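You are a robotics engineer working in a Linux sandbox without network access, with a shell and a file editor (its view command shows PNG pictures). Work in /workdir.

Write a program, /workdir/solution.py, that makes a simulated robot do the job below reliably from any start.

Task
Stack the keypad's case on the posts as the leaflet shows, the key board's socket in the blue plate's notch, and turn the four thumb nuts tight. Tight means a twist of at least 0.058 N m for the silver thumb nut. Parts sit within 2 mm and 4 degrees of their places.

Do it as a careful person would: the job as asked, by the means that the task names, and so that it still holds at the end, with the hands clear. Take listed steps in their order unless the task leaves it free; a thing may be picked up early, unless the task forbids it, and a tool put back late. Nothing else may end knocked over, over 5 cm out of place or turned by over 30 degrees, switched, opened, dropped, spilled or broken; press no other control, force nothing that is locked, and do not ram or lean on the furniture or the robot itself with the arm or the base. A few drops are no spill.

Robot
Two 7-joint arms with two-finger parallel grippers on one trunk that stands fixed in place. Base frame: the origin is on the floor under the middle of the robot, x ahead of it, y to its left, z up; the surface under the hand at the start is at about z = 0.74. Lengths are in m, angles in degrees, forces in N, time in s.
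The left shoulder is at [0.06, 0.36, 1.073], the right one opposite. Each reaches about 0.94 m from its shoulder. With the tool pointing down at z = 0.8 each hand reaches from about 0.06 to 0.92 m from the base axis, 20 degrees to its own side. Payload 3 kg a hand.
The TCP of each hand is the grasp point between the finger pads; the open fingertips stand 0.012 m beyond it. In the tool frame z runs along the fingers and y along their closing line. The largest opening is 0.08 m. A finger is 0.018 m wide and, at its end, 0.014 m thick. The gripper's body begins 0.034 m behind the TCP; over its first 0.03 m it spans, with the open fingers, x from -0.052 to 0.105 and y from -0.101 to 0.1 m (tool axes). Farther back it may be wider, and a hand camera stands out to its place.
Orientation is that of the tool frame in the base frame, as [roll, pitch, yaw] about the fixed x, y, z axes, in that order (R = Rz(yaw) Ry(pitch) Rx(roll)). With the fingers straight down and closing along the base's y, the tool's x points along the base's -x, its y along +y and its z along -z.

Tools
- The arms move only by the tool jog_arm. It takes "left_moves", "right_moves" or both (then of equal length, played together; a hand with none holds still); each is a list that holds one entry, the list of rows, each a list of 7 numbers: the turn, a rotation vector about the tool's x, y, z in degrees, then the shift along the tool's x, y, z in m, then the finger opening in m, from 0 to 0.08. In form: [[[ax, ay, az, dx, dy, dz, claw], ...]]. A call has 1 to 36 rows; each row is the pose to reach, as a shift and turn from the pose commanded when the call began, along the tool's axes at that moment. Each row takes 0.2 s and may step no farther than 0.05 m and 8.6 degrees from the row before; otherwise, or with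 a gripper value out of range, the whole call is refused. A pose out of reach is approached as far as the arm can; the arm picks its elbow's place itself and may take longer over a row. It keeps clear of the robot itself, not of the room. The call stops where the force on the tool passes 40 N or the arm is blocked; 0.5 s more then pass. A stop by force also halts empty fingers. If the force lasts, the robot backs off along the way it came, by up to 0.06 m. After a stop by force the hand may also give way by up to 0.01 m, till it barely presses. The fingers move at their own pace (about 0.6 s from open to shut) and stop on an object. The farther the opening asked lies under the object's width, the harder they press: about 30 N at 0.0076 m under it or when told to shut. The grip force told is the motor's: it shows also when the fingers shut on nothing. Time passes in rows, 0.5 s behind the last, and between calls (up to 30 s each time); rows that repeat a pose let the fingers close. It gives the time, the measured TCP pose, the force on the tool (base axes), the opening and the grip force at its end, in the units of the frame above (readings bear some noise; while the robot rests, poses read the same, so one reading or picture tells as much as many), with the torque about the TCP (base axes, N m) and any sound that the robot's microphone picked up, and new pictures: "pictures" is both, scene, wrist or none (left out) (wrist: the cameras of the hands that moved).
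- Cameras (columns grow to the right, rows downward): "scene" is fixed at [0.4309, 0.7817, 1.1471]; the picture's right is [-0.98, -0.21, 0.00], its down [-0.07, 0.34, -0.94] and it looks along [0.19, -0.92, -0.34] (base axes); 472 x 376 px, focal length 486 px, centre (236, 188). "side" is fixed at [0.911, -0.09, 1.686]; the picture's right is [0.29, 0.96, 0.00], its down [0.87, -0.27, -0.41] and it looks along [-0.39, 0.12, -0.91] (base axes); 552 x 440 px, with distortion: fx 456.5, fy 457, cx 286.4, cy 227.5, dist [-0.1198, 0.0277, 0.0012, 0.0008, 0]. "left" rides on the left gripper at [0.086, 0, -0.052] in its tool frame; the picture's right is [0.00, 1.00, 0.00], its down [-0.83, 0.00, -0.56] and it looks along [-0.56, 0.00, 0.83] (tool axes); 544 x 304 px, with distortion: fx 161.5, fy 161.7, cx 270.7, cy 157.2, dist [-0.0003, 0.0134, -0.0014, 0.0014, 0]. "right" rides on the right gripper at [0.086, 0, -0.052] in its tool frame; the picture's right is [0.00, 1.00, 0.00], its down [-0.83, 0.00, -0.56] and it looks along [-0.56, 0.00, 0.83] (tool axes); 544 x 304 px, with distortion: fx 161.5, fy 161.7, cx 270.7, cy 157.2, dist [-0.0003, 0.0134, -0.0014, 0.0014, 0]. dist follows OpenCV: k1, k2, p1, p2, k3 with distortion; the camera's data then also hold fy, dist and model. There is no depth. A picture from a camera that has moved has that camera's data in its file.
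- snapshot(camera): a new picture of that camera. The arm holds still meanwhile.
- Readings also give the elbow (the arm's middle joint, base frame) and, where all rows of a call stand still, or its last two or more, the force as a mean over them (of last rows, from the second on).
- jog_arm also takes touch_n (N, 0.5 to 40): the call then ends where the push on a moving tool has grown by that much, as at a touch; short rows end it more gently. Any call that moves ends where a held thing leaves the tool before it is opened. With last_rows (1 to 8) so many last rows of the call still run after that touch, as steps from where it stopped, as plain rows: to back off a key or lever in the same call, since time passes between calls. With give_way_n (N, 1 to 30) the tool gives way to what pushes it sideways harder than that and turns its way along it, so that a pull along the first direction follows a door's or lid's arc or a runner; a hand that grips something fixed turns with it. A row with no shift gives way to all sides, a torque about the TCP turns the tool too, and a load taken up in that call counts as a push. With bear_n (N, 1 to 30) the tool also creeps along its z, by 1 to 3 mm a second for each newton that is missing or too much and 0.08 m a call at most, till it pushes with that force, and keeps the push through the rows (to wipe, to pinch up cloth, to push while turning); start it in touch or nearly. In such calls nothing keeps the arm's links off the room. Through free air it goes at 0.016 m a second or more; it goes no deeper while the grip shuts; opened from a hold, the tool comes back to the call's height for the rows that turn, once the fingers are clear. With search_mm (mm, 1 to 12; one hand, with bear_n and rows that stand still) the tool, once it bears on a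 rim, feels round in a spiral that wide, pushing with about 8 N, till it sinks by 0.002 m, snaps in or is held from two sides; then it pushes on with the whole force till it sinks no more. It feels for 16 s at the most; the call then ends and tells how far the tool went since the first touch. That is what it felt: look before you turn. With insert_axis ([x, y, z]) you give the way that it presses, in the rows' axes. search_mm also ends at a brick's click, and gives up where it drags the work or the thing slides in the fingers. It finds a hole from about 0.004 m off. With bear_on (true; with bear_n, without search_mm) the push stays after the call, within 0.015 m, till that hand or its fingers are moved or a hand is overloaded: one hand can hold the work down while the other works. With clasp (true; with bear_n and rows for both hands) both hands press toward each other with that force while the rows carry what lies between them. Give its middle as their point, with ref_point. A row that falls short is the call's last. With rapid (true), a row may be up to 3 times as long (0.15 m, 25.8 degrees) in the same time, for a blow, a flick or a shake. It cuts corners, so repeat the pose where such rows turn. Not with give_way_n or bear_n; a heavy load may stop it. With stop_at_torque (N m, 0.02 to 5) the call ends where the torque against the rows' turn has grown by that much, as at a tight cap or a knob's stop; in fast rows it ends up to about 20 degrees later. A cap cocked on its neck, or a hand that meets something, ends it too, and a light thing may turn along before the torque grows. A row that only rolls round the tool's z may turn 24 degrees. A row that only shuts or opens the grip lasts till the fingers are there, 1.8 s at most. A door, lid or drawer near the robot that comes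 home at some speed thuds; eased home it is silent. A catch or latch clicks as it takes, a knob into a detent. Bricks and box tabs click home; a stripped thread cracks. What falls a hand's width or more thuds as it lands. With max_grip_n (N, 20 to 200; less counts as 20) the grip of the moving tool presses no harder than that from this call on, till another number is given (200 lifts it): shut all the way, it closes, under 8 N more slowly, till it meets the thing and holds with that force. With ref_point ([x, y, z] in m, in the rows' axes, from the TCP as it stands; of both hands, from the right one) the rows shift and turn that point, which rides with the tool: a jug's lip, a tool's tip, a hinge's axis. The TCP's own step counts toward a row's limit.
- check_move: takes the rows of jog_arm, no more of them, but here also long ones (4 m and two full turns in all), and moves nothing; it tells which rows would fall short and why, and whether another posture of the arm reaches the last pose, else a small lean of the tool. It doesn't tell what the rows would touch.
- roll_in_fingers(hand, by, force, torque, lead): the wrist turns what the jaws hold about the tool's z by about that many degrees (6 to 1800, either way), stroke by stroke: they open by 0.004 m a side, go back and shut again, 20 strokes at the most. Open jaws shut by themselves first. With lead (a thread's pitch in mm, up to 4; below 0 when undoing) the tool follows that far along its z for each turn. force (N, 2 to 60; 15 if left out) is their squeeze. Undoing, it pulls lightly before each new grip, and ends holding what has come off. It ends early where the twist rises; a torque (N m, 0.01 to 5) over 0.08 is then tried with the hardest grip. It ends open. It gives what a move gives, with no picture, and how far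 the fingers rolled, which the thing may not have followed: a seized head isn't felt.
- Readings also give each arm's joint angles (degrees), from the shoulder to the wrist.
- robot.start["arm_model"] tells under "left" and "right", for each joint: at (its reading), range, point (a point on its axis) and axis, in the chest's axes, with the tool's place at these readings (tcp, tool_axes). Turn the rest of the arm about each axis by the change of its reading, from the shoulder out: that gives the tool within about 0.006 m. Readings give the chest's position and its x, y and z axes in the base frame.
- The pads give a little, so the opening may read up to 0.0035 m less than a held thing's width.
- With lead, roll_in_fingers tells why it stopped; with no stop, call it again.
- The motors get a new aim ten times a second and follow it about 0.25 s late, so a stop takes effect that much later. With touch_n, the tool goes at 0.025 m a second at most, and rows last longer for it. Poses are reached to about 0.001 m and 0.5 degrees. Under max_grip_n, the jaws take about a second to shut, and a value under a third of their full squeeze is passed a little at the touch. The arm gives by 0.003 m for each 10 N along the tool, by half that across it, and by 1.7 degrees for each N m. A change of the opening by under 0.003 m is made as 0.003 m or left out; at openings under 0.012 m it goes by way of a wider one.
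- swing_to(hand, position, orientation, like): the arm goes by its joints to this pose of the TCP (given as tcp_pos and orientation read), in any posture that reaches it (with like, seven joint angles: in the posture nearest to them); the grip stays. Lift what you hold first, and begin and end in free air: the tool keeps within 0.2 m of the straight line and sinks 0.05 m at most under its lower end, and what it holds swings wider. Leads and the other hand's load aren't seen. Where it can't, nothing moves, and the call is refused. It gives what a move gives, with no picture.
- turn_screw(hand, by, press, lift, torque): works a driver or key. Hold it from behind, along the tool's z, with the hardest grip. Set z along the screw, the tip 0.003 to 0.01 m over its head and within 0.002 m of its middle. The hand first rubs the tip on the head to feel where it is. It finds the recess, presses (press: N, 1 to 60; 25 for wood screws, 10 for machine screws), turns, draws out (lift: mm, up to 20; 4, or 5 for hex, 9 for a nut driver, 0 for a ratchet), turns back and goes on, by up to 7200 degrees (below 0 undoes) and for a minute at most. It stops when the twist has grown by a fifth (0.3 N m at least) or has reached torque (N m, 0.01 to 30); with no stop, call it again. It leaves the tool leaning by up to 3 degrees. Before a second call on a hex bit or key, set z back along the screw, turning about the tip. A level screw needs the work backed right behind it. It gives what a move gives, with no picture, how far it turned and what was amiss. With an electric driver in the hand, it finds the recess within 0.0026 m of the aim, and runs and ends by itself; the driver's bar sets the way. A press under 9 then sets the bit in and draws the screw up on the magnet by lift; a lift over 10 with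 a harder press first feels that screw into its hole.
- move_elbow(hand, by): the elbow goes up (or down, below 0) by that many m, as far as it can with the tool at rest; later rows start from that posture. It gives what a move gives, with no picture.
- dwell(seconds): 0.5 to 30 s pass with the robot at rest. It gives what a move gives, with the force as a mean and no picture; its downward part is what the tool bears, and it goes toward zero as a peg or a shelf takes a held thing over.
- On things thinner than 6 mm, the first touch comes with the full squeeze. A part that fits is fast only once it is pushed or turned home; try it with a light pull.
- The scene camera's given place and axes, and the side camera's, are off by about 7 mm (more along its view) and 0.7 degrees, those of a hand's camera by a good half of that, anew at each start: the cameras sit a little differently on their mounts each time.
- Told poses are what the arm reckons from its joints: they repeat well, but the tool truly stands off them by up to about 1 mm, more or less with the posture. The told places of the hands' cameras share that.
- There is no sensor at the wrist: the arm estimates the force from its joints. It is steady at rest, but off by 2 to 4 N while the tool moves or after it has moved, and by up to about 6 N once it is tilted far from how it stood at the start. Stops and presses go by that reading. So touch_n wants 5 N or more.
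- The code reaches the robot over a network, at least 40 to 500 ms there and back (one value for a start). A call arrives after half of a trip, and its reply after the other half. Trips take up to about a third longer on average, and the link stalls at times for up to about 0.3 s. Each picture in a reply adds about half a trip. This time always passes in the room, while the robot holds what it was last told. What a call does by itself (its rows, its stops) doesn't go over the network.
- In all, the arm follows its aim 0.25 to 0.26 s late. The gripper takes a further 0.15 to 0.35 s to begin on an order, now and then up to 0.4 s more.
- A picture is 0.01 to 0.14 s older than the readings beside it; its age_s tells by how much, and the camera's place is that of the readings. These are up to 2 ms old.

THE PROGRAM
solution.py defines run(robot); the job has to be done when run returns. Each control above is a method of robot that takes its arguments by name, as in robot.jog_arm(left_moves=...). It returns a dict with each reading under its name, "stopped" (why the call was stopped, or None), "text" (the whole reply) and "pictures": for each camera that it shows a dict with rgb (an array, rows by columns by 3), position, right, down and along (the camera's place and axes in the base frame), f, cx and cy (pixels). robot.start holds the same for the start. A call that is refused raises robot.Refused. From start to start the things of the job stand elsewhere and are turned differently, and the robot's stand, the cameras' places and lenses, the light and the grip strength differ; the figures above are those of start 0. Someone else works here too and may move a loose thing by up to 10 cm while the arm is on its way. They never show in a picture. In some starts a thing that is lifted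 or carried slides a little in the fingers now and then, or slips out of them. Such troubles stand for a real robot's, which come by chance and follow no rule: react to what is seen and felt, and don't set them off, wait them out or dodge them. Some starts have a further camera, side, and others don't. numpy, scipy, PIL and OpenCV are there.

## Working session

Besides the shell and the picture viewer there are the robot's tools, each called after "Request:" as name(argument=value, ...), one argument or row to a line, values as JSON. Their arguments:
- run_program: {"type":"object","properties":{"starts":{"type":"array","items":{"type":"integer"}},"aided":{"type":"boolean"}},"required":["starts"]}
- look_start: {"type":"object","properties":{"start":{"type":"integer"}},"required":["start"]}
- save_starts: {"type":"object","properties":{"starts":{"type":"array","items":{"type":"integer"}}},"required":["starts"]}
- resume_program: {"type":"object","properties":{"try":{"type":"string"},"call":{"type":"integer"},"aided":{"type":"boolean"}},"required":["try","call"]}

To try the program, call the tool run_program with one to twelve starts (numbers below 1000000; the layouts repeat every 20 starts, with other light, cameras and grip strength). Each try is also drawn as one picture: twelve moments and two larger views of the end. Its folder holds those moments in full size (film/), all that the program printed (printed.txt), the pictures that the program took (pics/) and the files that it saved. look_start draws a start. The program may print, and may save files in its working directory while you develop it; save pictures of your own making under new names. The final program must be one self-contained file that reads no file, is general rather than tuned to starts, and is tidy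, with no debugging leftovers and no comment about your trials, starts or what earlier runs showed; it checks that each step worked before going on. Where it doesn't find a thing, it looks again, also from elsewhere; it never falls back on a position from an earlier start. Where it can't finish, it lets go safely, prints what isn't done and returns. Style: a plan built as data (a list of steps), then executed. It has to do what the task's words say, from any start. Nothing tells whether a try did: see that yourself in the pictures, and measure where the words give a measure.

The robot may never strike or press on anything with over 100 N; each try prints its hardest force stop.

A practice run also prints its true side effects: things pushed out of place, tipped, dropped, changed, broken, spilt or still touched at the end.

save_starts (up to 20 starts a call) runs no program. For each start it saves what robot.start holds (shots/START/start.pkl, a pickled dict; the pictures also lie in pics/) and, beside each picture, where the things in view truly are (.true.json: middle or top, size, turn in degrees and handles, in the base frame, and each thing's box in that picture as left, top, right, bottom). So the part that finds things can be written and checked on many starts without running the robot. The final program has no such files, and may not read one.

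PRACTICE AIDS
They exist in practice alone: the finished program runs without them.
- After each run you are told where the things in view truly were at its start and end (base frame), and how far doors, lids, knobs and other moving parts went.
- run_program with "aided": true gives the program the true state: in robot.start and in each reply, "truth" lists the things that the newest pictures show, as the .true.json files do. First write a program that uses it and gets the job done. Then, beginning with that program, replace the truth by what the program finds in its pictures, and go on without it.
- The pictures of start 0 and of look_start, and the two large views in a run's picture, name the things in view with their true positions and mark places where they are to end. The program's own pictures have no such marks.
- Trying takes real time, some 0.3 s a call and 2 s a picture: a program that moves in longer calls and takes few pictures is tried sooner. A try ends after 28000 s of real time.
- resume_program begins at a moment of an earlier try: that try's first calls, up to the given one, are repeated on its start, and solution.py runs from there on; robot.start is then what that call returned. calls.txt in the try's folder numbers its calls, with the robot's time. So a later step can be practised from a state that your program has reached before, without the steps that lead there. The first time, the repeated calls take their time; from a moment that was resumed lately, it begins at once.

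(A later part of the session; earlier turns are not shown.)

```bash
cd /workdir && sed -n 420,850p solution.py
```

```text
        return sample(image, pixels), sample(view.uncovered(solids), pixels) > 0.99

    def peaks(self, score, apart, count):
        tops = np.argwhere((score == cv2.dilate(score, np.ones((int(2 * apart / self.step) | 1,) * 2))) & (score > 0))
        return sorted(map(tuple, tops), key=lambda cell: -score[cell])[:count]


def likely_places(shape, view, grid, allowed, count=2):
    """Level poses, best first, at which the view has edges along all four sides of the shape."""
    image, shown = grid.lay(view, shape.paint(view.colours()))
    shown = cv2.erode(shown.astype(np.float32), np.ones((5, 5)))
    slopes = np.array(np.gradient(cv2.GaussianBlur(image, (0, 0), 1))) * shown
    radius = int(np.linalg.norm(shape.size[:2]) / 2 / grid.step) + 2
    yaws, scores = np.arange(-90, 90, 7.5), []
    for yaw in yaws:
        corners = rectangle(*shape.size[:2]) @ turn("z", yaw)[:2, :2].T / grid.step + radius
        score = 1.0
        for a, b in zip(corners, np.roll(corners, -1, axis=0)):
            fall = np.maximum(np.tensordot(unit(b - a)[::-1] * [-1, 1], slopes, 1), 0).astype(np.float32)
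            side = cv2.line(np.zeros((2 * radius + 1,) * 2, np.float32), *(np.round(p[::-1]).astype(int) for p in (a, b)), 1)
            score = score * (cv2.filter2D(fall / (fall + 12), -1, side / side.sum()) + 0.08)
        scores.append(score)
    best = np.max(scores, axis=0) * allowed(grid.points)
    return [(best[cell], pose(grid.points[cell] - shape.thickness * UP) @ turn("z", yaws[np.argmax([s[cell] for s in scores])]))
            for cell in grid.peaks(best.astype(np.float32), 25 * MM, count)]


def mark_evidence(shape, place, views, solids=()):
    """Above zero where the part's mark is seen as the pose has it, below zero where the part is turned half round."""
    evidence = 0.0
    solids = list(solids) + [(place, block) for block in shape.blocks]
    for view in views:
        image = shape.paint(view.colours())
        for side in (1, -1):
            spots = [[(side * shape.mark + dx, y + dy, shape.thickness / MM) for dx in (-1, 0, 1) for dy in (-1, 0, 1)]
                     for y in (0, -14, 14)]
            points = apply(place, np.array(spots) * MM)
            shown = view.shows(points.reshape(-1, 3), solids).reshape(3, -1).all(axis=1)
            if shown[0] and shown[1:].any():
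                levels = sample(image, view.project(points)).mean(axis=1)
                evidence += side * np.clip((0.78 - levels[0] / (levels[1:][shown[1:]].mean() + 1)) / 0.2, -1, 1)
    return evidence


def face_colours(place, spots, views, solids):
    """For each view, the colours that it shows at spots on the face of a plate or pad, given by x and y in mm."""
    points = apply(place, np.array([(x, y, 3) for x, y in spots]) * MM)
    return [sample(view.colours(), view.project(points)[None])[0][view.shows(points, solids)] for view in views]


def blotchiness(place, views, solids):
    """How far the face of a pad in this pose is from being grey and even, in the worst of the views."""
    worst = 0.0
    for colours in face_colours(place, product(np.linspace(-10, 10, 5), np.linspace(-32, 32, 13)), views, solids):
        if len(colours) > 20:
            steps = abs(np.diff(np.log(colours.mean(axis=1) + 8)))
            chroma = np.ptp(colours, axis=1) / (colours.max(axis=1) + 8)
            worst = max(worst, np.percentile(steps, 80), np.percentile(chroma, 80) / 2)
    return worst


def right_colour(part, place, views, solids=()):
    """Whether the face of a part in this pose can be its own, and is not that of a plate of a neighbouring hue.
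    Overexposed spots count little, for they turn orange into yellow."""
    if part not in PLATES:
        return part is not FOAM or blotchiness(place, views, solids) < 0.18
    spots = chain(product((-21, 21), range(-40, 41, 8)), product((-10, 0, 10), (-47, 47)))
    colours = np.concatenate(face_colours(place, spots, views, solids) + [np.zeros((1, 3), np.float32)])[None]
    weights = np.where(colours.max(axis=2) < 248, 1, 0.03)
    strengths = {other: np.sum(weights * other.paint(colours)) for other in PLATES}
    return strengths[part] >= 0.5 * max(strengths.values())


def fit_any(shape, guesses, views, solids=(), possible=lambda found: True, **options):
    """The best possible fit from several guesses, which are tried until one is plainly right."""
    best = Found(None, 0.0, 0, 0.0)
    for guess in guesses:
        found = fit(shape, guess, views, solids, **options)
        if 0.35 < found.support < 0.8:
            found = fit(shape, found.place, views, solids, reaches=(6, 4, 2, 2), **options)
        if found.merit > best.merit and possible(found):
            best = found
        if best.good and best.support > 0.8:
            break
    return best


def search_views(shape, views, grid, allowed, solids, possible):
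    """Looks for a part anywhere in the views, lying level, raised or leaning."""
    likely = [(score, place, view) for view in views for score, place in likely_places(shape, view, grid, allowed)]
    likely = [entry for entry in sorted(likely, key=lambda entry: -entry[0])[:4] if entry[0] > 0.2 ** 4]
    guesses = [place for _, place, _ in likely]
    for _, place, view in likely[:3]:
        sight = view.camera[:3, 3] - place[:3, 3]
        for height, lean in ((0, 12), (12, 0), (12, 25), (26, 0)):
            middle = moved(place, place[:3, 3] + sight / sight[2] * height * MM)
            guesses += [middle @ turn(axis, side * lean) for axis in "yx" for side in (1, -1)] if lean else [middle]
    return fit_any(shape, guesses, views, solids, possible)


def find_near(shape, guess, views):
    """Roughly where a level shape lies, at the height of a guess but up to 4 cm aside. Each view is taken by itself,
    since the camera need not be calibrated yet."""
    grid, places = Overhead(apply(guess, shape.thickness * UP), (0.12, 0.12), 2.5 * MM), []
    for view in views:
        likely = likely_places(shape, view, grid, lambda points: within(guess, np.full(2, 0.04), points))
        found = fit_any(shape, [place for _, place in likely] + [guess], [view], play=(8, 8, 6, 1, 1, 4))
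        places += [facing(found.place, guess)] if found.good else []
    if not places:
        raise Trouble(f"the {shape.name} is not to be seen from close by")
    return pose([*np.median([place[:2, 3] for place in places], axis=0), guess[2, 3]]) @ turn("z", heading(places[0][:3, 0]))


def calibrate(hand, views, places):
    """Finds the camera's true place on the hand from views all round plates that lie level at a known height."""
    pairs = [(Sighting(part, view), index) for index, part in enumerate(places) for view in views]

    def arrange(numbers):
        from_tool = inverse(CAMERA_MOUNT @ twist(numbers[:6]))
        lying = [place @ twist([x, y, 0, 0, 0, yaw]) for place, (x, y, yaw) in zip(places.values(), numbers[6:].reshape(-1, 3))]
        return [from_tool @ inverse(sighting.view.tool) @ lying[index] for sighting, index in pairs]

    spread = [4 * MM] * 3 + [0.01] * 3 + [6 * MM, 6 * MM, 0.05] * len(places)
    numbers, support, shown = align([sighting for sighting, _ in pairs], arrange, spread, (14, 10, 6, 4, 3, 2, 2))
    if support < 0.72 or shown < 500:
        raise Trouble(f"the {hand.name} camera's pictures of the plates do not agree")
    hand.mount = CAMERA_MOUNT @ twist(numbers[:6])


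# ---------------------------------------------------------------- the thumb nuts

class Nut:
    """A thumb nut. Its frame lies in the middle of its head, with z pointing away from the collar."""

    name = "thumb nut"
    RADIUS, COLLAR = 8 * MM, 4.5 * MM
    TOP, FOOT = 4.3 * MM, -8.7 * MM
    TILTS = (0, 51, 90, 180)        # it can rest on its collar, leaning, on its side and on its head
    boxes = [box((-7, 7), (-7, 7), (-4.3, 4.3)), box((-4, 4), (-4, 4), (-8.7, -4.3))]

    @classmethod
    def resting(cls, tilt, azimuth):
        """The pose of a nut that rests on a floor at the origin, its top leaning toward the azimuth."""
        up, out = np.cos(np.radians(tilt)), np.sin(np.radians(tilt))
        height = max(cls.TOP * abs(up) + cls.RADIUS * out, -cls.FOOT * up + cls.COLLAR * out)
        return shift(z=height) @ turn("z", azimuth) @ turn("y", tilt)

    @classmethod
    def outline(cls, eye):
        """The places and directions of the rims and flanks that show from the eye."""
        rims = [circle(0, 0, z / MM, radius / MM, count)[:, :2] for z, radius, count in
                ((cls.TOP, cls.RADIUS, 24), (-cls.TOP, cls.RADIUS, 16), (cls.FOOT, cls.COLLAR, 14))]
        across = unit(np.cross(UP, eye))
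        flanks = [[side * radius * across + z * UP, UP] for side in (1, -1) for radius, z in
                  [(cls.RADIUS, z) for z in np.array([-3, -1, 1, 3]) * MM] + [(cls.COLLAR, z) for z in (-5.5 * MM, -7.5 * MM)]]
        edges = np.concatenate(rims + [flanks] * bool(np.hypot(*unit(eye)[:2]) > 0.4))
        way = edges[:, None, 0] + unit(eye) * np.array([0.5, 1.5, 3, 5, 8, 12])[:, None] * MM
        bound = np.where(way[..., 2] > -cls.TOP, cls.RADIUS, cls.COLLAR) * (way[..., 2] < cls.TOP) * (way[..., 2] > cls.FOOT)
        return edges[np.all(np.hypot(way[..., 0], way[..., 1]) > bound - 0.03 * MM, axis=1)]


def grain(image):
    """For each pixel, how plainly an edge runs there, with twice the edge's angle, as two channels."""
    slopes = np.array(np.gradient(cv2.GaussianBlur(image, (0, 0), 0.7), axis=(0, 1)))
    rows, columns = np.sum(slopes ** 2, axis=-1)
    strength = rows + columns
    return np.dstack([columns - rows, 2 * np.sum(slopes[0] * slopes[1], axis=-1)]) / (
        0.5 * strength + 0.8 * cv2.GaussianBlur(strength, (0, 0), 2) + 6)[..., None]


class NutSight:
    """Rates poses of a nut against one view."""

    def __init__(self, view, solids=()):
        self.view, self.solids = view, list(solids)
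        self.grain, self.grey = grain(view.colours()), view.colours().mean(axis=2)

    def rate(self, place, offsets):
        """For the pose moved by each offset: how well edges run along its outline, in its weakest direction too, and
        how dark its bore is. None if too little of it shows."""
        view = self.view
        eye = apply(inverse(place), view.camera[:3, 3])
        edges = Nut.outline(eye)
        edges = edges[view.shows(apply(place, edges[:, 0]), self.solids)]
        if len(edges) < 15:
            return None
        pixels, ahead = (view.project(apply(place, edges[:, 0] + step)) for step in (0, edges[:, 1] * 0.1 * MM))
        moves = (view.project(place[:3, 3] + offsets) - view.project(place[:3, 3]))[:, None]
        x, y = unit(ahead - pixels).T
        agreement = np.sum(sample(self.grain, pixels + moves) * np.column_stack([y * y - x * x, -2 * x * y]), axis=2)
        weights = np.column_stack([x, y, (x + y) * 0.71, (x - y) * 0.71]) ** 6
        by_direction = agreement @ weights / (weights.sum(axis=0) + 1)
        score = (by_direction.mean(axis=1) + by_direction.min(axis=1)) / 2 * np.sqrt(len(edges) / 45)
        end, facing = Nut.TOP if eye[2] > 0 else Nut.FOOT, abs(unit(eye)[2])
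        if facing > 0.3:
            rings = (apply(place, circle(0, 0, end / MM, radius, 12)[:, 0]) for radius in (0.7, 3.6))
            inner, outer = (sample(self.grey, view.project(ring) + moves) for ring in rings)
            contrast = 1 - inner.mean(axis=1) / (np.sort(outer, axis=1)[:, :2].mean(axis=1) + 1)
            score += 0.4 * facing * (np.clip(1.8 * contrast, -0.2, 1) - 0.25)
        return score


def rate_nut(sights, place, reach, step):
    """The best score of the pose when it is moved about on its floor, and that pose."""
    steps = np.arange(-reach, reach + step / 2, step)
    offsets = np.array([(x, y, 0) for x in steps for y in steps])
    scores = [score for sight in sights if (score := sight.rate(place, offsets)) is not None]
    score = sum(scores, np.zeros(len(offsets))) / (len(scores) + 0.7)
    return score.max(), pose(offsets[score.argmax()]) @ place


def nut_near(sights, spot, reach=9 * MM):
    """The likeliest resting pose of a nut near a spot on its floor, with its score."""
    sights = [sight for sight in sights if sight.view.shows(spot[None] + 8 * MM * UP, sight.solids)[0]]
    if not sights:
        return 0.0, pose(spot)
    rated = [(*rate_nut(sights, pose(spot) @ Nut.resting(tilt, azimuth), reach, 1 * MM), tilt, azimuth)
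             for tilt in Nut.TILTS for azimuth in (range(0, 360, 20) if tilt % 180 else [0])]
    refined = []
    for _, place, tilt, azimuth in sorted(rated, key=lambda entry: -entry[0])[:3]:
        for turned, lifted in product((0, -5, 5, -10, 10) if tilt % 180 else [0], (0, -0.7 * MM, 0.7 * MM)):
            start = pose([*place[:2, 3], spot[2] + lifted]) @ Nut.resting(tilt, azimuth + turned)
            refined.append(rate_nut(sights, start, 1.5 * MM, 0.25 * MM))
    return max(refined, key=lambda entry: entry[0])


def round_spots(views, grid, allowed, solids, count):
    """The grid's points round which the views have most edges in a ring of a nut's size, best first."""
    radius = int(11 * MM / grid.step)
    rows, columns = np.mgrid[-radius:radius + 1, -radius:radius + 1] * grid.step
    squared = rows ** 2 + columns ** 2 + 1e-12
    ring = np.exp(-0.5 * ((np.sqrt(squared) - Nut.RADIUS) / (1.8 * MM)) ** 2)
    kernels = [(k * ring / squared / ring.sum()).astype(np.float32) for k in (columns ** 2 - rows ** 2, 2 * rows * columns)]
    total, weight = 0.0, 0.7
    for view in views:
        image, shown = grid.lay(view, view.colours(), solids)
        near = np.clip((0.2 / np.linalg.norm(grid.points - view.camera[:3, 3], axis=-1)) ** 3, 0, 1) * shown
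        field = grain(image) * cv2.erode(shown.astype(np.float32), np.ones((3, 3)))[..., None]
        total = total + near * sum(cv2.filter2D(np.ascontiguousarray(field[..., i]), -1, kernels[i]) for i in (0, 1))
        weight = weight + near
    score = (total / weight * allowed(grid.points)).astype(np.float32)
    return [(score[cell], grid.points[cell]) for cell in grid.peaks(score, 11 * MM, count)]


# ---------------------------------------------------------------- one arm

WRIST_LENGTH = 0.207
WRIST_MIDDLE = -45


class Hand:
    """An arm with its gripper and camera. aim is the pose last commanded, tool the one last measured."""

    def __init__(self, robot, name):
        self.robot, self.name, self.side = robot, name, 1 if name == "left" else -1
        start = robot.start
        self.shoulder = np.array(start["chest position"]) + np.array(start["arm_model"][name]["point"][1]) @ start["chest axes"]
        self.rest = tool_pose((0.42, 0.48 * self.side, 1.0), -90 * self.side)
        self.read(start)
        self.aim, self.claw, self.mount = self.tool, 0.08, CAMERA_MOUNT
        self.load = self.held = self.taken_from = None
        self.cornered = False

    def read(self, reply):
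        rotation = Rotation.from_euler("xyz", reply[self.name + "_orientation"], degrees=True).as_matrix()
        self.tool = pose(reply[self.name + "_tcp_pos"], rotation)
        self.width = reply[self.name + "_width"]
        self.squeeze = reply[self.name + "_finger_force"]
        self.elbow = np.array(reply[self.name + "_elbow"])
        self.wound = self.side if reply[self.name + "_joint angles"][6] > WRIST_MIDDLE else -self.side
        return reply["stopped"]

    def middle_yaw(self, tool):
        """The yaw at which the wrist is in the middle of its range."""
        return heading(tool[:3, 3] - self.shoulder) - 57 * self.side

    def wrist_yaw(self, tool):
        """The tool's yaw as the wrist gets there; one near the ends of its range, by the end to which it is wound now."""
        middle = self.middle_yaw(tool)
        winding = wrap(yaw_and_lean(tool)[0] - middle)
        return middle + (winding if abs(winding) < 140 else winding % (360 * self.wound))

    def strain(self, tool):
        """Zero for a pose in easy reach, growing toward the limits of arm and wrist, infinite beyond them."""
        axis = tool[:3, 2]
        to_shoulder = self.shoulder - tool[:3, 3] + WRIST_LENGTH * axis
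        stretch = np.hypot(np.linalg.norm(np.cross(to_shoulder, axis)) - 0.088, to_shoulder @ axis)
        winding = abs(wrap(yaw_and_lean(tool)[0] - self.middle_yaw(tool)))
        if not 0.2 < stretch < 0.709 or winding > 138:
            return np.inf
        return max(0, stretch - 0.66) / 0.015 + max(0, winding - 90) / 20 + stretch

    def line(self, start, goal, step):
        """Poses along a straight line; the hand turns the way that the wrist's range allows."""
        (a, yaw0, lean0), (b, yaw1, lean1) = ((p[:3, 3], self.wrist_yaw(p), yaw_and_lean(p)[1]) for p in (start, goal))
        count = int(max(np.linalg.norm(b - a) / step, (abs(yaw1 - yaw0) + np.linalg.norm(lean1 - lean0)) / 7.5)) + 1
        return [twist(np.r_[a + t * (b - a), np.radians(lean0 + t * (lean1 - lean0))]) @ turn("z", yaw0 + t * (yaw1 - yaw0)) @ DOWN
                for t in np.arange(1, count + 1) / count]

    def jog(self, poses, **options):
        """One call's worth of poses; tells why they were stopped, if they were."""
        steps = [inverse(self.aim) @ p for p in poses]
        rows = [[*map(float, rotation_vector(s)), *map(float, s[:3, 3]), float(self.claw)] for s in steps]
        stopped = self.read(self.robot.jog_arm(**{self.name + "_moves": [rows]}, **options))
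        off, askew = gap(poses[-1], self.tool)
        self.aim = between(poses[-1], self.tool, 1 if stopped or off > 3 * MM or askew > 3 else 0.7 if off > 1.2 * MM else 0.25)
        return stopped

    def play(self, poses, **options):
        """Runs the poses, making up for a small lag; tells why they were not reached, if they were not."""
        for first in range(0, len(poses), 22):
            chunk = poses[first:first + 22]
            stopped = self.jog(chunk, **options)
            if not stopped and 5 * MM < gap(chunk[-1], self.tool)[0] < 12 * MM:
                stopped = self.jog(self.line(self.aim, chunk[-1], 4 * MM)[:22] + chunk[-1:], **options)
            off, askew = gap(chunk[-1], self.tool)
            if not stopped and (off > 5 * MM or askew > 3):
                self.cornered, stopped = True, f"it is {off / MM:.0f} mm and {askew:.0f} degrees off"
            if stopped:
                return stopped
        return None

    def follow(self, poses):
        """A move through free air, which has to arrive."""
        stopped = self.play(poses + poses[-1:])
        if stopped:
            raise Trouble(f"the {self.name} hand did not arrive: {stopped}")

    def go(self, goal, step=0.03):
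        self.follow(self.line(self.aim, goal, step))

    def feel(self, goal, force=9, step=4 * MM):
        """Moves slowly, ending at a touch; tells how far from the goal the hand has ended."""
        self.play(self.line(self.aim, goal, step), touch_n=force)
        return gap(goal, self.tool)[0]

    def sink(self, goal):
        """Lowers the open fingers round something; tells whether they got there. A touch that they get past was noise."""
        before = np.inf
        while 1.8 * MM < (short := self.feel(goal, step=3 * MM)) < before - 1 * MM:
            before = short
        return short <= 1.8 * MM

    def grip(self, opening):
        """Sets the fingers and waits for them; tells the opening reached."""
        self.claw = float(np.clip(opening, 0, 0.08))
        if self.play([self.aim] * 4):
            self.play([self.aim] * 4)
        return self.width

    def holds(self):
        return self.width > 2.4 * MM and (self.width > self.claw + 0.4 * MM or self.squeeze > 1.5)

    def keep_elbow_up(self):
        """Over many moves the elbow wanders sideways, until it would leave the arm no room."""
        reach = self.tool[:3, 3] - WRIST_LENGTH * self.tool[:3, 2] - self.shoulder
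        if angle(np.cross(reach, self.elbow - self.shoulder), np.cross(reach, UP)) > 25:
            self.read(self.robot.move_elbow(hand=self.name, by=0.3))
            self.aim = between(self.aim, self.tool, 1 if gap(self.aim, self.tool)[0] > 1.2 * MM else 0.25)

    def swing_back(self):
        """Frees an arm that has run into its limits, by going back to the posture that it began in."""
        position, orientation, joints = (self.robot.start[f"{self.name}_{key}"] for key in ("tcp_pos", "orientation", "joint angles"))
        try:
            self.read(self.robot.swing_to(hand=self.name, position=position, orientation=orientation, like=joints))
        except self.robot.Refused as refusal:
            print(f"The {self.name} arm cannot swing back: {refusal}")
        self.aim, self.cornered = self.tool, False

    def look(self):
        return View(self.robot.snapshot(camera=self.name)["pictures"][self.name], self)


# ---------------------------------------------------------------- what stands on the table

# The rails, pegs and nest bars that are built onto the kit's board, in mm from its middle.
PLATE_RESTS = [(x, y) for x in (-84, 0, 84) for y in (-231, 231)] + [(84, -89), (84, 89)]
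PAD_REST = (-84, 104)
FIXTURES = ([box((x - 14, x + 14), (y + end - 3.5, y + end + 3.5), (0, 7)) for x, y in PLATE_RESTS for end in (-44, 44)]
            + [box((-93.5, -74.5), (PAD_REST[1] + end - 3.5, PAD_REST[1] + end + 3.5), (0, 7)) for end in (-23, 23)]
            + [box((-86, -82), (y - 2, y + 2), (0, 8)) for y in (16, -32, -80, -128)]
            + [box((side * 27.5, side * 33), (-49, 49), (0, 4)) for side in (1, -1)]
            + [box((-20, 20), (side * 56.5, side * 62), (0, 4)) for side in (1, -1)])


class Bench:
    """The kit as last seen. frame lies in the middle of the nest on the board's top, with x pointing back."""

    BOARD = box((-115, 115), (-290, 290), (-10, 0))
    FINGER_SPAN = box((-11, 11), (-64, 64), (-46, 12))
    WRIST = box((-60, 60), (-60, 60), (-330, -100))

    def __init__(self, frame):
        self.frame, self.places = frame, {}
        self.nuts, self.hung = [], {}       # the loose nuts, and those on the posts by the post's number

    def forget_nut(self, point):
        self.nuts = [nut for nut in self.nuts if np.linalg.norm((nut[:3, 3] - point)[:2]) > 13 * MM]

    def on_board(self, points, margin=0.0):
        return within(self.frame, self.BOARD[1] + margin, points)

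    def in_range(self, points):
        """Where a loose thing of the kit can lie."""
        local = apply(inverse(self.frame), points)
        return (local[..., 0] > -0.28) & (local[..., 0] < 0.155) & (abs(local[..., 1]) < 0.40)

    def hung_solids(self):
        return [(nut, b) for nut in self.hung.values() for b in Nut.boxes]

    def solids(self, without=None):
        """All (pose, box) pairs but those of one part or loose nut."""
        return ([(self.frame, b) for b in FIXTURES] + self.hung_solids()
                + [(place, b) for part, place in self.places.items() if part is not without for b in part.boxes]
                + [(nut, b) for nut in self.nuts if nut is not without for b in Nut.boxes])

    def obstacles(self, without=None):
        rim = apply(self.frame, polygon(rectangle(230, 580), 0, spacing=4)[:, 0])
        return np.concatenate([rim] + [apply(frame, box_points(*b)) for frame, b in self.solids(without)])

    def rests(self, part):
        """The poses on the board's rails in which the part could be laid down clear of everything else."""
        rests = [self.frame @ shift(x * MM, y * MM, RAIL_TOP) for x, y in ([PAD_REST] if part is FOAM else PLATE_RESTS)]
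        obstacles = self.obstacles(part)
        return [rest for rest in rests if self.clearance(raised(rest, 2 * MM), part.boxes, obstacles) > 1 * MM]

    def bare_spots(self, nut):
        """The three points of open board nearest to a nut, on which it can be set down."""
        spots, obstacles = apply(self.frame, np.array(list(product((-45, 42), (-231, -140, 140, 231), [0]))) * MM), self.obstacles(nut)
        spots = [spot for spot in spots if np.linalg.norm(obstacles - spot, axis=1).min() > 25 * MM]
        return sorted(spots, key=lambda spot: np.linalg.norm(spot - nut[:3, 3]))[:3]
```

```bash
cd /workdir && sed -n 850,1300p solution.py
```

```text
        return sorted(spots, key=lambda spot: np.linalg.norm(spot - nut[:3, 3]))[:3]

    def clearance(self, frame, boxes, obstacles):
        """The least distance of boxes, which stand in a frame, from the table, the board and the obstacle points."""
        corners = apply(frame, np.concatenate([box_points(*b, spacing=0.03) for b in boxes]))
        least = np.min(corners[:, 2] - self.frame[2, 3] + BOARD_THICKNESS * ~self.on_board(corners, 1 * MM))
        near = np.all((obstacles > corners.min(axis=0) - 0.02) & (obstacles < corners.max(axis=0) + 0.02), axis=1)
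        return min(least, np.min(box_distance(apply(inverse(frame), obstacles[near]), boxes), initial=0.02))

    def leaflet_gap(self, tool):
        """The hand's distance from the leaflet, taken to stand close behind the board."""
        face = self.frame @ shift(0.14, 0, -BOARD_THICKNESS) @ turn("y", 27)
        corners = np.concatenate([box_points(*b, spacing=1) for b in HAND_BOXES + [self.WRIST]])
        return -apply(inverse(face) @ tool, corners)[:, 0].max()

    def room(self, hand, tool, obstacles):
        """The clearance of a hand, at any opening of its fingers, and of what it carries."""
        room = min(self.clearance(tool, [self.FINGER_SPAN] + HAND_BOXES, obstacles), self.leaflet_gap(tool) + 8 * MM)
        return min(room, self.clearance(tool @ hand.held, hand.load.boxes, obstacles)) if hand.load else room

    def lifted_clear(self, hand, tool, obstacles):
        """The pose, raised until the hand is clear."""
        for _ in range(25):
            if self.room(hand, tool, obstacles) > 11 * MM:
                break
            tool = raised(tool, 6 * MM)
        return tool

    def route(self, hand, goal):
        """From a clear pose across and down to the goal, straight if that is clear and else as low as is."""
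        obstacles, step = self.obstacles(), 0.028 if hand.load else 0.04
        start, end = hand.aim, self.lifted_clear(hand, goal, obstacles)
        for height in np.arange(0, 0.25, 0.012) + min(start[2, 3], end[2, 3]):
            rise, fall = (raised(p, max(0.0, height - p[2, 3])) for p in (start, end))
            if all(self.room(hand, p, obstacles) > 9 * MM for p in hand.line(rise, fall, 0.012)):
                break
        poses = []
        for a, b in ((start, rise), (rise, fall), (fall, goal)):
            if max(gap(a, b)) > 1e-4:
                poses += poses[-1:] + hand.line(a, b, step)
        return poses or [goal]

    def viewpoint(self, hand, target, yaw, pitch, distance):
        """A clear pose in reach, as near as can be to the one asked, with the fingers pointing at the target; or None."""
        obstacles = self.obstacles()
        changes = sorted(product((0, 20, -20, 45, -45, 90, -90), range(-50, 31, 10), (0, 0.02, 0.05, 0.08)),
                         key=lambda c: abs(c[0]) / 20 + abs(c[1]) / 10 + c[2] / 0.015)
        for turned, pitched, farther in changes:
            tool = tool_pose(target, yaw + turned, pitch + pitched) @ shift(z=-distance - farther)
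            if hand.strain(tool) < 4.5 and self.room(hand, tool, obstacles) > 11 * MM:
                return tool
        return None


# ---------------------------------------------------------------- choosing grips

class Grip:
    """A way to hold a thing: pinch is the tool's pose in the thing's frame, width what lies between the fingers, and
    wide, tight and loose are the openings for coming, holding and letting go. The fingers come from the side called way.
    Once it is chosen, it also names the hand and the goal: the pose in which the thing is to be let go."""

    def __init__(self, cost, pinch, width, squeeze=8 * MM, margin=11 * MM, way=UP):
        self.cost, self.pinch, self.width, self.way = cost, pinch, width, way
        self.wide, self.tight, self.loose = width + margin, width - squeeze, width + 6 * MM
        self.hand = self.goal = None

    def before(self, place, distance):
        """The tool's pose on its way to the thing."""
        return pose(distance * self.way) @ place @ self.pinch

    def reach_below(self, place):
        """How far the fingertips reach below the origin of the thing, when it stands in the given pose."""
        tips = np.array(list(product((-9 * MM, 9 * MM), (-self.loose / 2 - 14 * MM, self.loose / 2 + 14 * MM), [12 * MM])))
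        return place[2, 3] - apply(place @ self.pinch, tips)[:, 2].min()

    def above(self, seat, part):
        """The pose in which a part is let go over its seat: the fingertips stay above the layers under and round it."""
        return raised(seat, max(self.reach_below(seat), 0) + (3.9 if part is FOAM else 0.8) * MM)


def flat_grips(part, place):
    """Plates and the pad are held across their width, the key board by its keys. One that lies aslant may also be
    taken with both fingertips at the same height."""
    if part is KEY_BOARD:
        depths = [(-7, 0), (-9, 1), (-12, 3)]
        ways = [(yaw, 56, (0,), depths) for yaw in (0, 180)] + [(yaw, 18, (0, -6, 6), depths) for yaw in (90, -90)]
    elif part is FOAM:
        ways = [(yaw, 27, (0, -8, 8, -16, 16), [(1.8, 0), (-0.6, 3), (-1.3, 6)]) for yaw in (90, -90)]
    else:
        slides = [slide for slide in range(-36, 37, 9) if abs(slide) > 15 or part is not BLUE]
        ways = [(yaw, 54, slides, [(3, 0), (1.5, 0.7), (-0.5, 3), (-1.3, 6)]) for yaw in (90, -90)]
    for yaw, width, slides, depths in ways:
        slant = 90 - angle((place @ tool_pose((0, 0, 0), yaw))[:3, 1], UP)
        rolls = [0, -3, 3] + [slant, slant * 0.6] * int(4.5 < abs(slant) < 25)
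        for slide, pitch, roll, (depth, cost) in product(slides, range(-40, 41, 8), rolls, depths):
            height = 12 * np.cos(np.radians(pitch)) - depth - width / 2 * np.sin(np.radians(abs(roll)))
            pinch = tool_pose((0, slide * MM, height * MM), yaw, pitch) @ turn("x", roll)
            cost += abs(slide) / 12 + abs(pitch) / 7 + abs(roll) / 2
            for more, margin in ((0, 11), (5, 5)):
                yield Grip(cost + more, pinch, width * MM, (4 if part is FOAM else 8) * MM, margin * MM)


def bar_grips(part, place):
    """A plate that leans or lies too tightly for that is held by one of its ends, with a finger in its window."""
    ways = product((1, -1), (0, 180), range(-16, 17, 8), (0, -8, 8), [(4.5, 0), (2, 1.5), (0.5, 4)])
    for end, yaw, pitch, roll, (beyond, cost) in ways if part.bar else ():
        middle = (0, end * (part.size[1] - part.bar) / 2, part.thickness / 2)
        pinch = tool_pose(middle, yaw, pitch) @ turn("x", roll) @ shift(z=(beyond - 12) * MM)
        yield Grip(12 + cost + abs(pitch) / 7 + abs(roll) / 3, pinch, part.bar, way=-(place @ pinch)[:3, 2])


def nut_grips(place, pitches, pitch_cost):
    """A nut is held across its head with the very tips, so that they stay clear of what it rests on. One that has
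    fallen over where there is no room for that is pinched from whichever side is free."""
    axis = place[:3, 2]
    fallen = abs(axis[2]) < 0.9
    flank = np.linspace(-Nut.TOP, Nut.TOP, 18)[:, None] * UP

    def pinch(yaw, pitch, aside, beyond):
        return inverse(place) @ tool_pose(place[:3, 3], yaw, pitch) @ shift(aside * MM, 0, (beyond - 12) * MM)

    for way in product(heading(axis) + np.array([0, 180]) if fallen else range(0, 360, 20), pitches, (0, -3, 3), (-0.5, 1.5)):
        held = apply(inverse(pinch(*way)), flank)
        share = np.mean((held[:, 2] < 12 * MM) & (abs(held[:, 0]) < 8 * MM))
        if share > 0.36:
            yield Grip(pitch_cost * abs(way[1]) + abs(way[2]) / 3 + 3 * abs(share - 0.5), pinch(*way), 2 * Nut.RADIUS)
    for turned, aside, beyond in product(range(30, 360, 30) if fallen else (), (0, -4, 4), (4, 2)):
        yield Grip(30 - beyond + abs(aside) / 3 - abs(np.sin(np.radians(turned))), pinch(heading(axis) + turned, 0, aside, beyond), 15 * MM)


def righting_goals(grip, hand, spots, now):
    """Poses for setting a nut down nearer to upright: from its head onto its side, from there onto its collar.
    As a last resort it is just moved to another spot. On its side it points toward the robot, where the hand has room."""
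    def yaws(place):
        if abs(place[2, 2]) > 0.9:
            return np.array([-90, -120, -45]) * hand.side
        return np.array([-150, 180, -120]) * hand.side - heading(place[:3, 2])

    options = []
    for pitch in range(-32, 49, 8):
        place = tool_pose((0, 0, 0), 0, pitch) @ inverse(grip.pinch)
        tilt = angle(place[:3, 2], UP)
        height = Nut.resting(tilt, 0)[2, 3]
        drop = max(0.3 * MM, grip.reach_below(place) + 1 * MM - height)
        as_it_was = abs(tilt - angle(now[:3, 2], UP)) < 20
        cost = tilt / 5 if tilt < 20 else 6 + abs(tilt - 90) / 8 if 75 < tilt < 112 else 20 if as_it_was else np.inf
        options.append((cost + drop / MM + abs(pitch) / 50, as_it_was, moved(place, (height + drop) * UP)))
    return [(cost + rank / 2 + order / 4, pose(spot) @ turn("z", yaw) @ place)
            for cost, as_it_was, place in sorted(options, key=lambda option: option[0])[:2] if cost < np.inf
            for rank, spot in enumerate(spots) if not as_it_was or np.linalg.norm(spot - now[:3, 3]) > 0.03
            for order, yaw in enumerate(yaws(place))]


def choose_grip(bench, hands, grips, place, goals, without, luck=0.0):
    """The grip that is easiest and clearest both where the thing lies and at one of its goals; None if there is none.
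    goals(grip, hand) lists costs and poses. Luck adds chance to the costs and allows a tighter fit, so that another
    attempt takes another grip."""
    obstacles, chance = bench.obstacles(without), np.random.default_rng()
    nuts = np.reshape([nut[:3, 3] for nut in bench.nuts if nut is not without], (-1, 3))

    def tightness(tools, openings):
        room = min(bench.clearance(tool, finger_boxes(opening) + HAND_BOXES, obstacles) for tool, opening in product(tools, openings))
        overlap = max(0.0, -bench.leaflet_gap(tools[0]))
        if room < (0.2 - luck / 2) * MM or overlap > 25 * MM:
            return np.inf
        berth = np.min(box_distance(apply(inverse(tools[0]), nuts), finger_boxes(openings[0])), initial=1.0) - Nut.RADIUS
        return (1.5 * max(0.0, 2.5 * MM - room) + max(0.0, 6 * MM - berth) + 0.45 * overlap) / MM

    options = [(grip.cost + hand.strain(place @ grip.pinch) + luck * chance.random(), grip, hand) for grip in grips for hand in hands]
    best, least = None, np.inf
    for cost, grip, hand in sorted(options, key=lambda option: option[0]):
        if cost >= least:
            break
        ends = sorted(((more + hand.strain(goal @ grip.pinch), goal) for more, goal in goals(grip, hand)), key=lambda end: end[0])
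        if ends and cost + ends[0][0] < least:
            cost += tightness([grip.before(place, 0), grip.before(place, 8 * MM)], [grip.wide, grip.width + 2 * MM])
        for more, goal in ends[:6]:
            if cost + more < least and (total := cost + more + tightness([goal @ grip.pinch], [grip.loose])) < least:
                best, least = grip, total
                grip.hand, grip.goal = hand, goal
    return best


# ---------------------------------------------------------------- moving about, looking, picking up and letting go

TABLE = 0.74
# The parts from the bottom up, as the leaflet shows them, each with the height of its underside over the board in mm.
LAYERS = {BRASS: 0.0, PURPLE: 6.0, FOAM: 6.0, BLUE: 9.1, KEY_BOARD: 12.2, TEAL: 13.9, GREEN: 17.0, YELLOW: 20.1, ORANGE: 23.2, RED: 26.3}
CASE_TOP = LAYERS[RED] * MM + RED.thickness
SEARCH_PATTERN = 1.3 * MM * np.array([(0, 0), (0, 1), (0, -1), (1, 0), (-1, 0), (0, 2), (0, -2), (1, 1), (-1, -1), (1, -1), (-1, 1)])


class Worker:
    """Both hands, and what is known of the kit."""

    def __init__(self, robot):
        self.robot = robot
        self.hands = [Hand(robot, "left"), Hand(robot, "right")]
        self.bench = None
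        self.nest = {}          # for each hand, the pose of the nest as that hand measures it,
        self.stack = {}         # and that of the brass plate with its posts
        self.hint = None        # where a thing was last seen or lost
        self.attempt = 0

    @property
    def luck(self):
        return min(4.0, 1.5 * max(0, self.attempt - 1))

    def nearest_hand(self, point):
        return min(self.hands, key=lambda hand: np.linalg.norm(point - hand.shoulder))

    def rise(self, hand):
        clear = self.bench.lifted_clear(hand, hand.aim, self.bench.obstacles())
        if gap(clear, hand.aim)[0] > 0:
            hand.go(clear, 0.02)
        hand.keep_elbow_up()

    def park(self, hand):
        if gap(hand.aim, hand.rest)[0] > 0.01:
            self.rise(hand)
            hand.follow(self.bench.route(hand, hand.rest))

    def travel(self, hand, goal, claw=None):
        for other in self.hands:
            if other is not hand:
                self.park(other)
        self.rise(hand)
        hand.claw = hand.claw if claw is None else claw
        hand.follow(self.bench.route(hand, goal))

    def look_at(self, hand, target, yaw, pitch, distance):
        tool = self.bench.viewpoint(hand, target, yaw, pitch, distance)
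        if tool is None:
            raise Trouble(f"the {hand.name} hand cannot get a view of {np.round(target, 3)}")
        self.travel(hand, tool, 0.08)
        return hand.look()

    def touch(self, hand, point, force=6, yaw=-90, opening=0.0):
        """Feels with the fingertips for a surface expected at a point; tells its height."""
        tool = self.bench.viewpoint(hand, point, yaw * hand.side, 0, 0.045)
        if tool is None:
            raise Trouble(f"the {hand.name} hand cannot reach {np.round(point, 3)}")
        tips = np.concatenate([box_points(*b, spacing=1) for b in finger_boxes(opening)])
        lowest = apply(moved(tool, (0, 0, 0)), tips)[:, 2].min() - 0.5 * MM
        contact = moved(tool, point - lowest * UP)
        if gap(hand.aim, contact)[0] > 0.012 or hand.claw != opening:
            self.travel(hand, raised(contact, 0.04), opening)
            hand.go(raised(contact, 0.013), 0.01)
        hand.feel(raised(contact, -0.014), force, 1 * MM)
        height = hand.tool[2, 3] + lowest
        hand.go(at_height(contact, hand.tool[2, 3] + 6 * MM), 2 * MM)
        return height

    def grid(self, height, step):
        return Overhead(apply(self.bench.frame, (-0.04, 0, height)), (0.26, 0.42), step)

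    def survey_targets(self):
        """Points all over the kit, each with the hand that looks at it."""
        return [(hand, apply(self.bench.frame, (x, hand.side * y, 0))) for hand in self.hands
                for x, y in ((-0.1, 0.08), (-0.1, 0.23), (0.07, 0.23), (0.07, 0.08))]

    def pick(self, thing, grip, place):
        """From close above the thing: lowers the open fingers round it and shuts them."""
        hand = grip.hand
        hand.go(grip.before(place, 14 * MM))
        if not hand.sink(place @ grip.pinch):
            raise Trouble(f"the fingers met something on their way down round the {thing.name}")
        width, give = hand.grip(grip.tight), (9 if thing is FOAM else 4.5) * MM
        if not (hand.holds() and grip.width - give < width < grip.width + 2 * MM):
            hand.grip(grip.wide)
            raise Trouble(f"the fingers closed to {width / MM:.1f} mm at the {thing.name}")
        hand.load, hand.held, hand.taken_from = thing, inverse(hand.tool) @ place, place
        hand.held[1, 3] = inverse(grip.pinch)[1, 3]

    def carry(self, hand, place):
        self.travel(hand, place @ inverse(hand.held))
        if not hand.holds():
            raise Trouble(f"the {hand.load.name} has left the fingers")

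    def release(self, hand, opening, rise=0.025):
        hand.grip(opening)
        hand.load = None
        hand.go(raised(hand.aim, rise), 0.015)

    def put_down(self, grip):
        self.carry(grip.hand, raised(grip.goal, 0.016))
        grip.hand.feel(grip.goal @ inverse(grip.hand.held), step=3 * MM)
        self.hint = grip.goal[:3, 3]
        self.release(grip.hand, grip.loose)

    def put_back(self, hand):
        """Sets down what the hand still holds, where it came from if that can be reached."""
        try:
            hand.go(raised(hand.aim, 0.012), 0.01)
            self.carry(hand, raised(hand.taken_from, 0.02))
        except (Trouble, self.robot.Refused) as trouble:
            print(f"While putting the {hand.load.name} back: {trouble}")
        if hand.holds():
            hand.feel(raised(hand.aim, hand.taken_from[2, 3] - (hand.tool @ hand.held)[2, 3] - 1 * MM), step=3 * MM)

    def recover(self):
        """Puts down what is still held, lets go and lifts the hands clear."""
        for hand in self.hands:
            if hand.load:
                hand.grip(hand.claw)
                if hand.holds():
                    self.put_back(hand)
                self.hint = (hand.tool @ hand.held)[:3, 3]
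            if hand.load or hand.holds():
                hand.grip(hand.width + 7 * MM)
            hand.load = None
            height = TABLE + (0.2 if hand.cornered else 0.09)
            if hand.aim[2, 3] < height:
                hand.play(hand.line(hand.aim, at_height(hand.aim, height), 0.015))
            if hand.cornered and hand.tool[2, 3] > TABLE + 0.15:
                hand.swing_back()

    def clear_hands(self):
        for hand in self.hands:
            self.park(hand)


# ---------------------------------------------------------------- getting ready, and stacking the case

class Stacker(Worker):

    def hiders(self, part):
        """The nuts on the posts and the other parts, a little shrunk, so that what lies flush with them still shows."""
        solids = [(place, b) for other, place in self.bench.places.items() if other is not part for b in other.boxes]
        return self.bench.hung_solids() + [(place, (middle, np.maximum(half - 1 * MM, 0.3 * MM))) for place, (middle, half) in solids]

    def recognise(self, part, views, guesses=()):
        """The part's pose in the views, or None; it is sought near the guesses first and then everywhere. The plain
        pad is not sought on the key board, whose corners look like it."""
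        bench, hiders = self.bench, self.hiders(part)

        def allowed(points):
            if part is FOAM and KEY_BOARD in bench.places:
                return bench.in_range(points) & ~within(bench.places[KEY_BOARD], KEY_BOARD.size / 2 + 5 * MM, points)
            return bench.in_range(points)

        def possible(found):
            middle, upright = found.place[:3, 3], found.place[2, 2]
            return (found.whole > 0.4 and allowed(middle) and upright > 0.3 and -0.014 < middle[2] - bench.frame[2, 3] < 0.05
                    and right_colour(part, found.place, views, hiders))

        found = fit_any(part, guesses, views, hiders, possible)
        if not found.good:
            found = search_views(part, views, self.grid(0.009, 3 * MM), allowed, hiders, possible)
        return facing(found.place, guesses[0] if guesses else bench.frame) if found.good else None

    def locate(self, part):
        """Where a part lies. If that is not known, looks where it was lost and then all over the kit."""
        targets = self.survey_targets()
        if self.hint is not None:
            lost = np.r_[self.hint[:2], self.bench.frame[2, 3]]
            targets = [(self.nearest_hand(lost), lost)] + sorted(targets, key=lambda target: np.linalg.norm(target[1] - lost))
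        for hand, target in targets:
            if part in self.bench.places:
                break
            views = [self.look_at(hand, target, (yaw + 25 * self.attempt % 50) * hand.side, 10, 0.13) for yaw in (-15, -105)]
            place = self.recognise(part, views)
            if place is not None:
                self.bench.places[part] = place
        if part not in self.bench.places:
            raise Trouble(f"the {part.name} is not to be seen")
        return self.bench.places[part]

    def find_kit(self):
        """Finds the plates from high above and the nest among them, and then takes a closer look at the nest."""
        views = []
        for hand in self.hands:
            hand.go(tool_pose((0.5 + 0.04 * (self.attempt % 4), (0.19 + 0.03 * (self.attempt % 3)) * hand.side, 1.02)), 0.04)
            views.append(hand.look())
        grid = Overhead(np.array([0.62, 0, TABLE + 0.02]), (0.32, 0.48), 3 * MM)

        def best(shape, allowed):
            fits = [(score, fit(shape, place, [view], play=(8, 8, 1, 1, 1, 8), reaches=(4, 3, 2)))
                    for view in views for score, place in likely_places(shape, view, grid, allowed)]
            fits = [(score ** 0.25 * found.merit, found.place) for score, found in fits
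                    if found.good and right_colour(shape, found.place, views)]
            return max(fits, key=lambda entry: entry[0])[1] if fits else None

        places = {part: place for part in PLATES if (place := best(part, lambda points: 1)) is not None}
        if len(places) < 5:
            raise Trouble("the plates are not to be seen")

        def among_plates(points):
            distances = np.array([np.linalg.norm(points - place[:3, 3], axis=-1) for place in places.values()])
            return (distances.min(axis=0) > 0.06) & (np.sum(distances < 0.29, axis=0) >= len(places) - 1)

        nest = best(NEST, among_plates)
        if nest is None:
            raise Trouble("the nest is not to be seen")
        bench = self.bench = Bench(at_height(level(facing(nest, np.eye(4))), TABLE + BOARD_THICKNESS))
        bench.places = {**places, BRASS: bench.frame}
        views = [self.look_at(self.hands[0], bench.frame[:3, 3], yaw - 10 * self.attempt, 0, 0.09) for yaw in (-20, -90)]
        bench.frame = bench.places[BRASS] = find_near(NEST, bench.frame, views)

    def prepare(self, side):
        """Feels the kit's height, calibrates the hand's camera on the plates nearest to it and measures the nest."""
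        hand, bench = self.hands[side], self.bench
        middle = apply(bench.frame, (0, 0.015 * hand.side, BRASS.thickness))
        height = np.median([self.touch(hand, middle) for _ in range(3)]) - BRASS.thickness
        if abs(height - bench.frame[2, 3]) > 0.01:
            raise Trouble("the brass plate is not felt where it was seen")
        bench.frame = raised(bench.frame, (height - bench.frame[2, 3]) / (1 + side))
        plates = sorted((part for part in PLATES if part in bench.places),
                        key=lambda part: np.linalg.norm(bench.places[part][:3, 3] - hand.shoulder))
        near = plates[self.attempt % 3:][:2]
        target = np.mean([bench.places[part][:3, 3] for part in near], axis=0)
        views = [self.look_at(hand, target, (yaw - 7 * self.attempt) * hand.side, pitch, distance)
                 for yaw, pitch, distance in ((55, 0, 0.07), (-15, 0, 0.07), (-90, 20, 0.1), (-90, 0, 0.05), (-175, 0, 0.07))]
        guesses = {part: at_height(level(bench.places[part]), height + RAIL_TOP) for part in near}
        calibrate(hand, views, {part: find_near(part, guess, views) for part, guess in guesses.items()})
        views = [self.look_at(hand, bench.frame[:3, 3], yaw * hand.side, 0, 0.08) for yaw in (-20, -90)]
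        rough = find_near(NEST, bench.frame, views)
        guesses = [rough @ shift(x * MM, y * MM) for x, y in product((0, 7, -7), repeat=2)]
        nest = fit_any(NEST, guesses, views, play=(8, 8, 0.5, 0.3, 0.3, 3))
        if not nest.good or nest.support < 0.72:
            raise Trouble("the pictures of the nest do not agree")
        bench.frame = at_height(level(nest.place), bench.frame[2, 3])
        bench.places[BRASS] = self.nest[hand] = self.stack[hand] = at_height(bench.frame, height)

    def survey(self):
        views = [self.look_at(hand, target, 0, 20, 0.13) for hand, target in self.survey_targets()]
        for part in PLATES + [KEY_BOARD, FOAM]:
            guesses = [self.bench.places.pop(part)] if part in self.bench.places else []
            place = self.recognise(part, views, guesses)
            if place is not None:
                self.bench.places[part] = place
        self.bench.nuts = [place for score, place in self.spot_nuts(views, 6) if score > 0.35]

    def spot_nuts(self, views, count):
        """The likeliest poses of loose nuts in the views, on the table, the board or the case, each with its score."""
        bench = self.bench

        def on_case(points):
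            taken = [within(nut, np.full(2, 13 * MM), points) for nut in bench.hung.values()]
            return within(bench.frame, RED.size / 2, points) & ~np.any(taken + [within(bench.frame, KEYS[1][1] + 4 * MM, points)], axis=0)

        floors = [(-BOARD_THICKNESS, lambda points: bench.in_range(points) & ~bench.on_board(points, -3 * MM), bench.solids()),
                  (0.0, lambda points: bench.on_board(points, 3 * MM), bench.solids())]
        if RED in bench.places and bench.places[RED][2, 3] > bench.frame[2, 3] + CASE_TOP / 2:
            above = [(frame, b) for frame, b in bench.solids() if apply(frame, b[0] + b[1])[2] > bench.frame[2, 3] + CASE_TOP + 3 * MM]
            floors.append((CASE_TOP, on_case, above))
        spots = [(score, point - 10 * MM * UP) for height, allowed, solids in floors
                 for score, point in round_spots(views, self.grid(height + 10 * MM, 1 * MM), allowed, solids, count)]
        sights = [NutSight(view, bench.solids()) for view in views]
        rated = [(score, *nut_near(sights, spot, 6 * MM)) for score, spot in sorted(spots, key=lambda entry: -entry[0])[:count]]
        nuts = []
```

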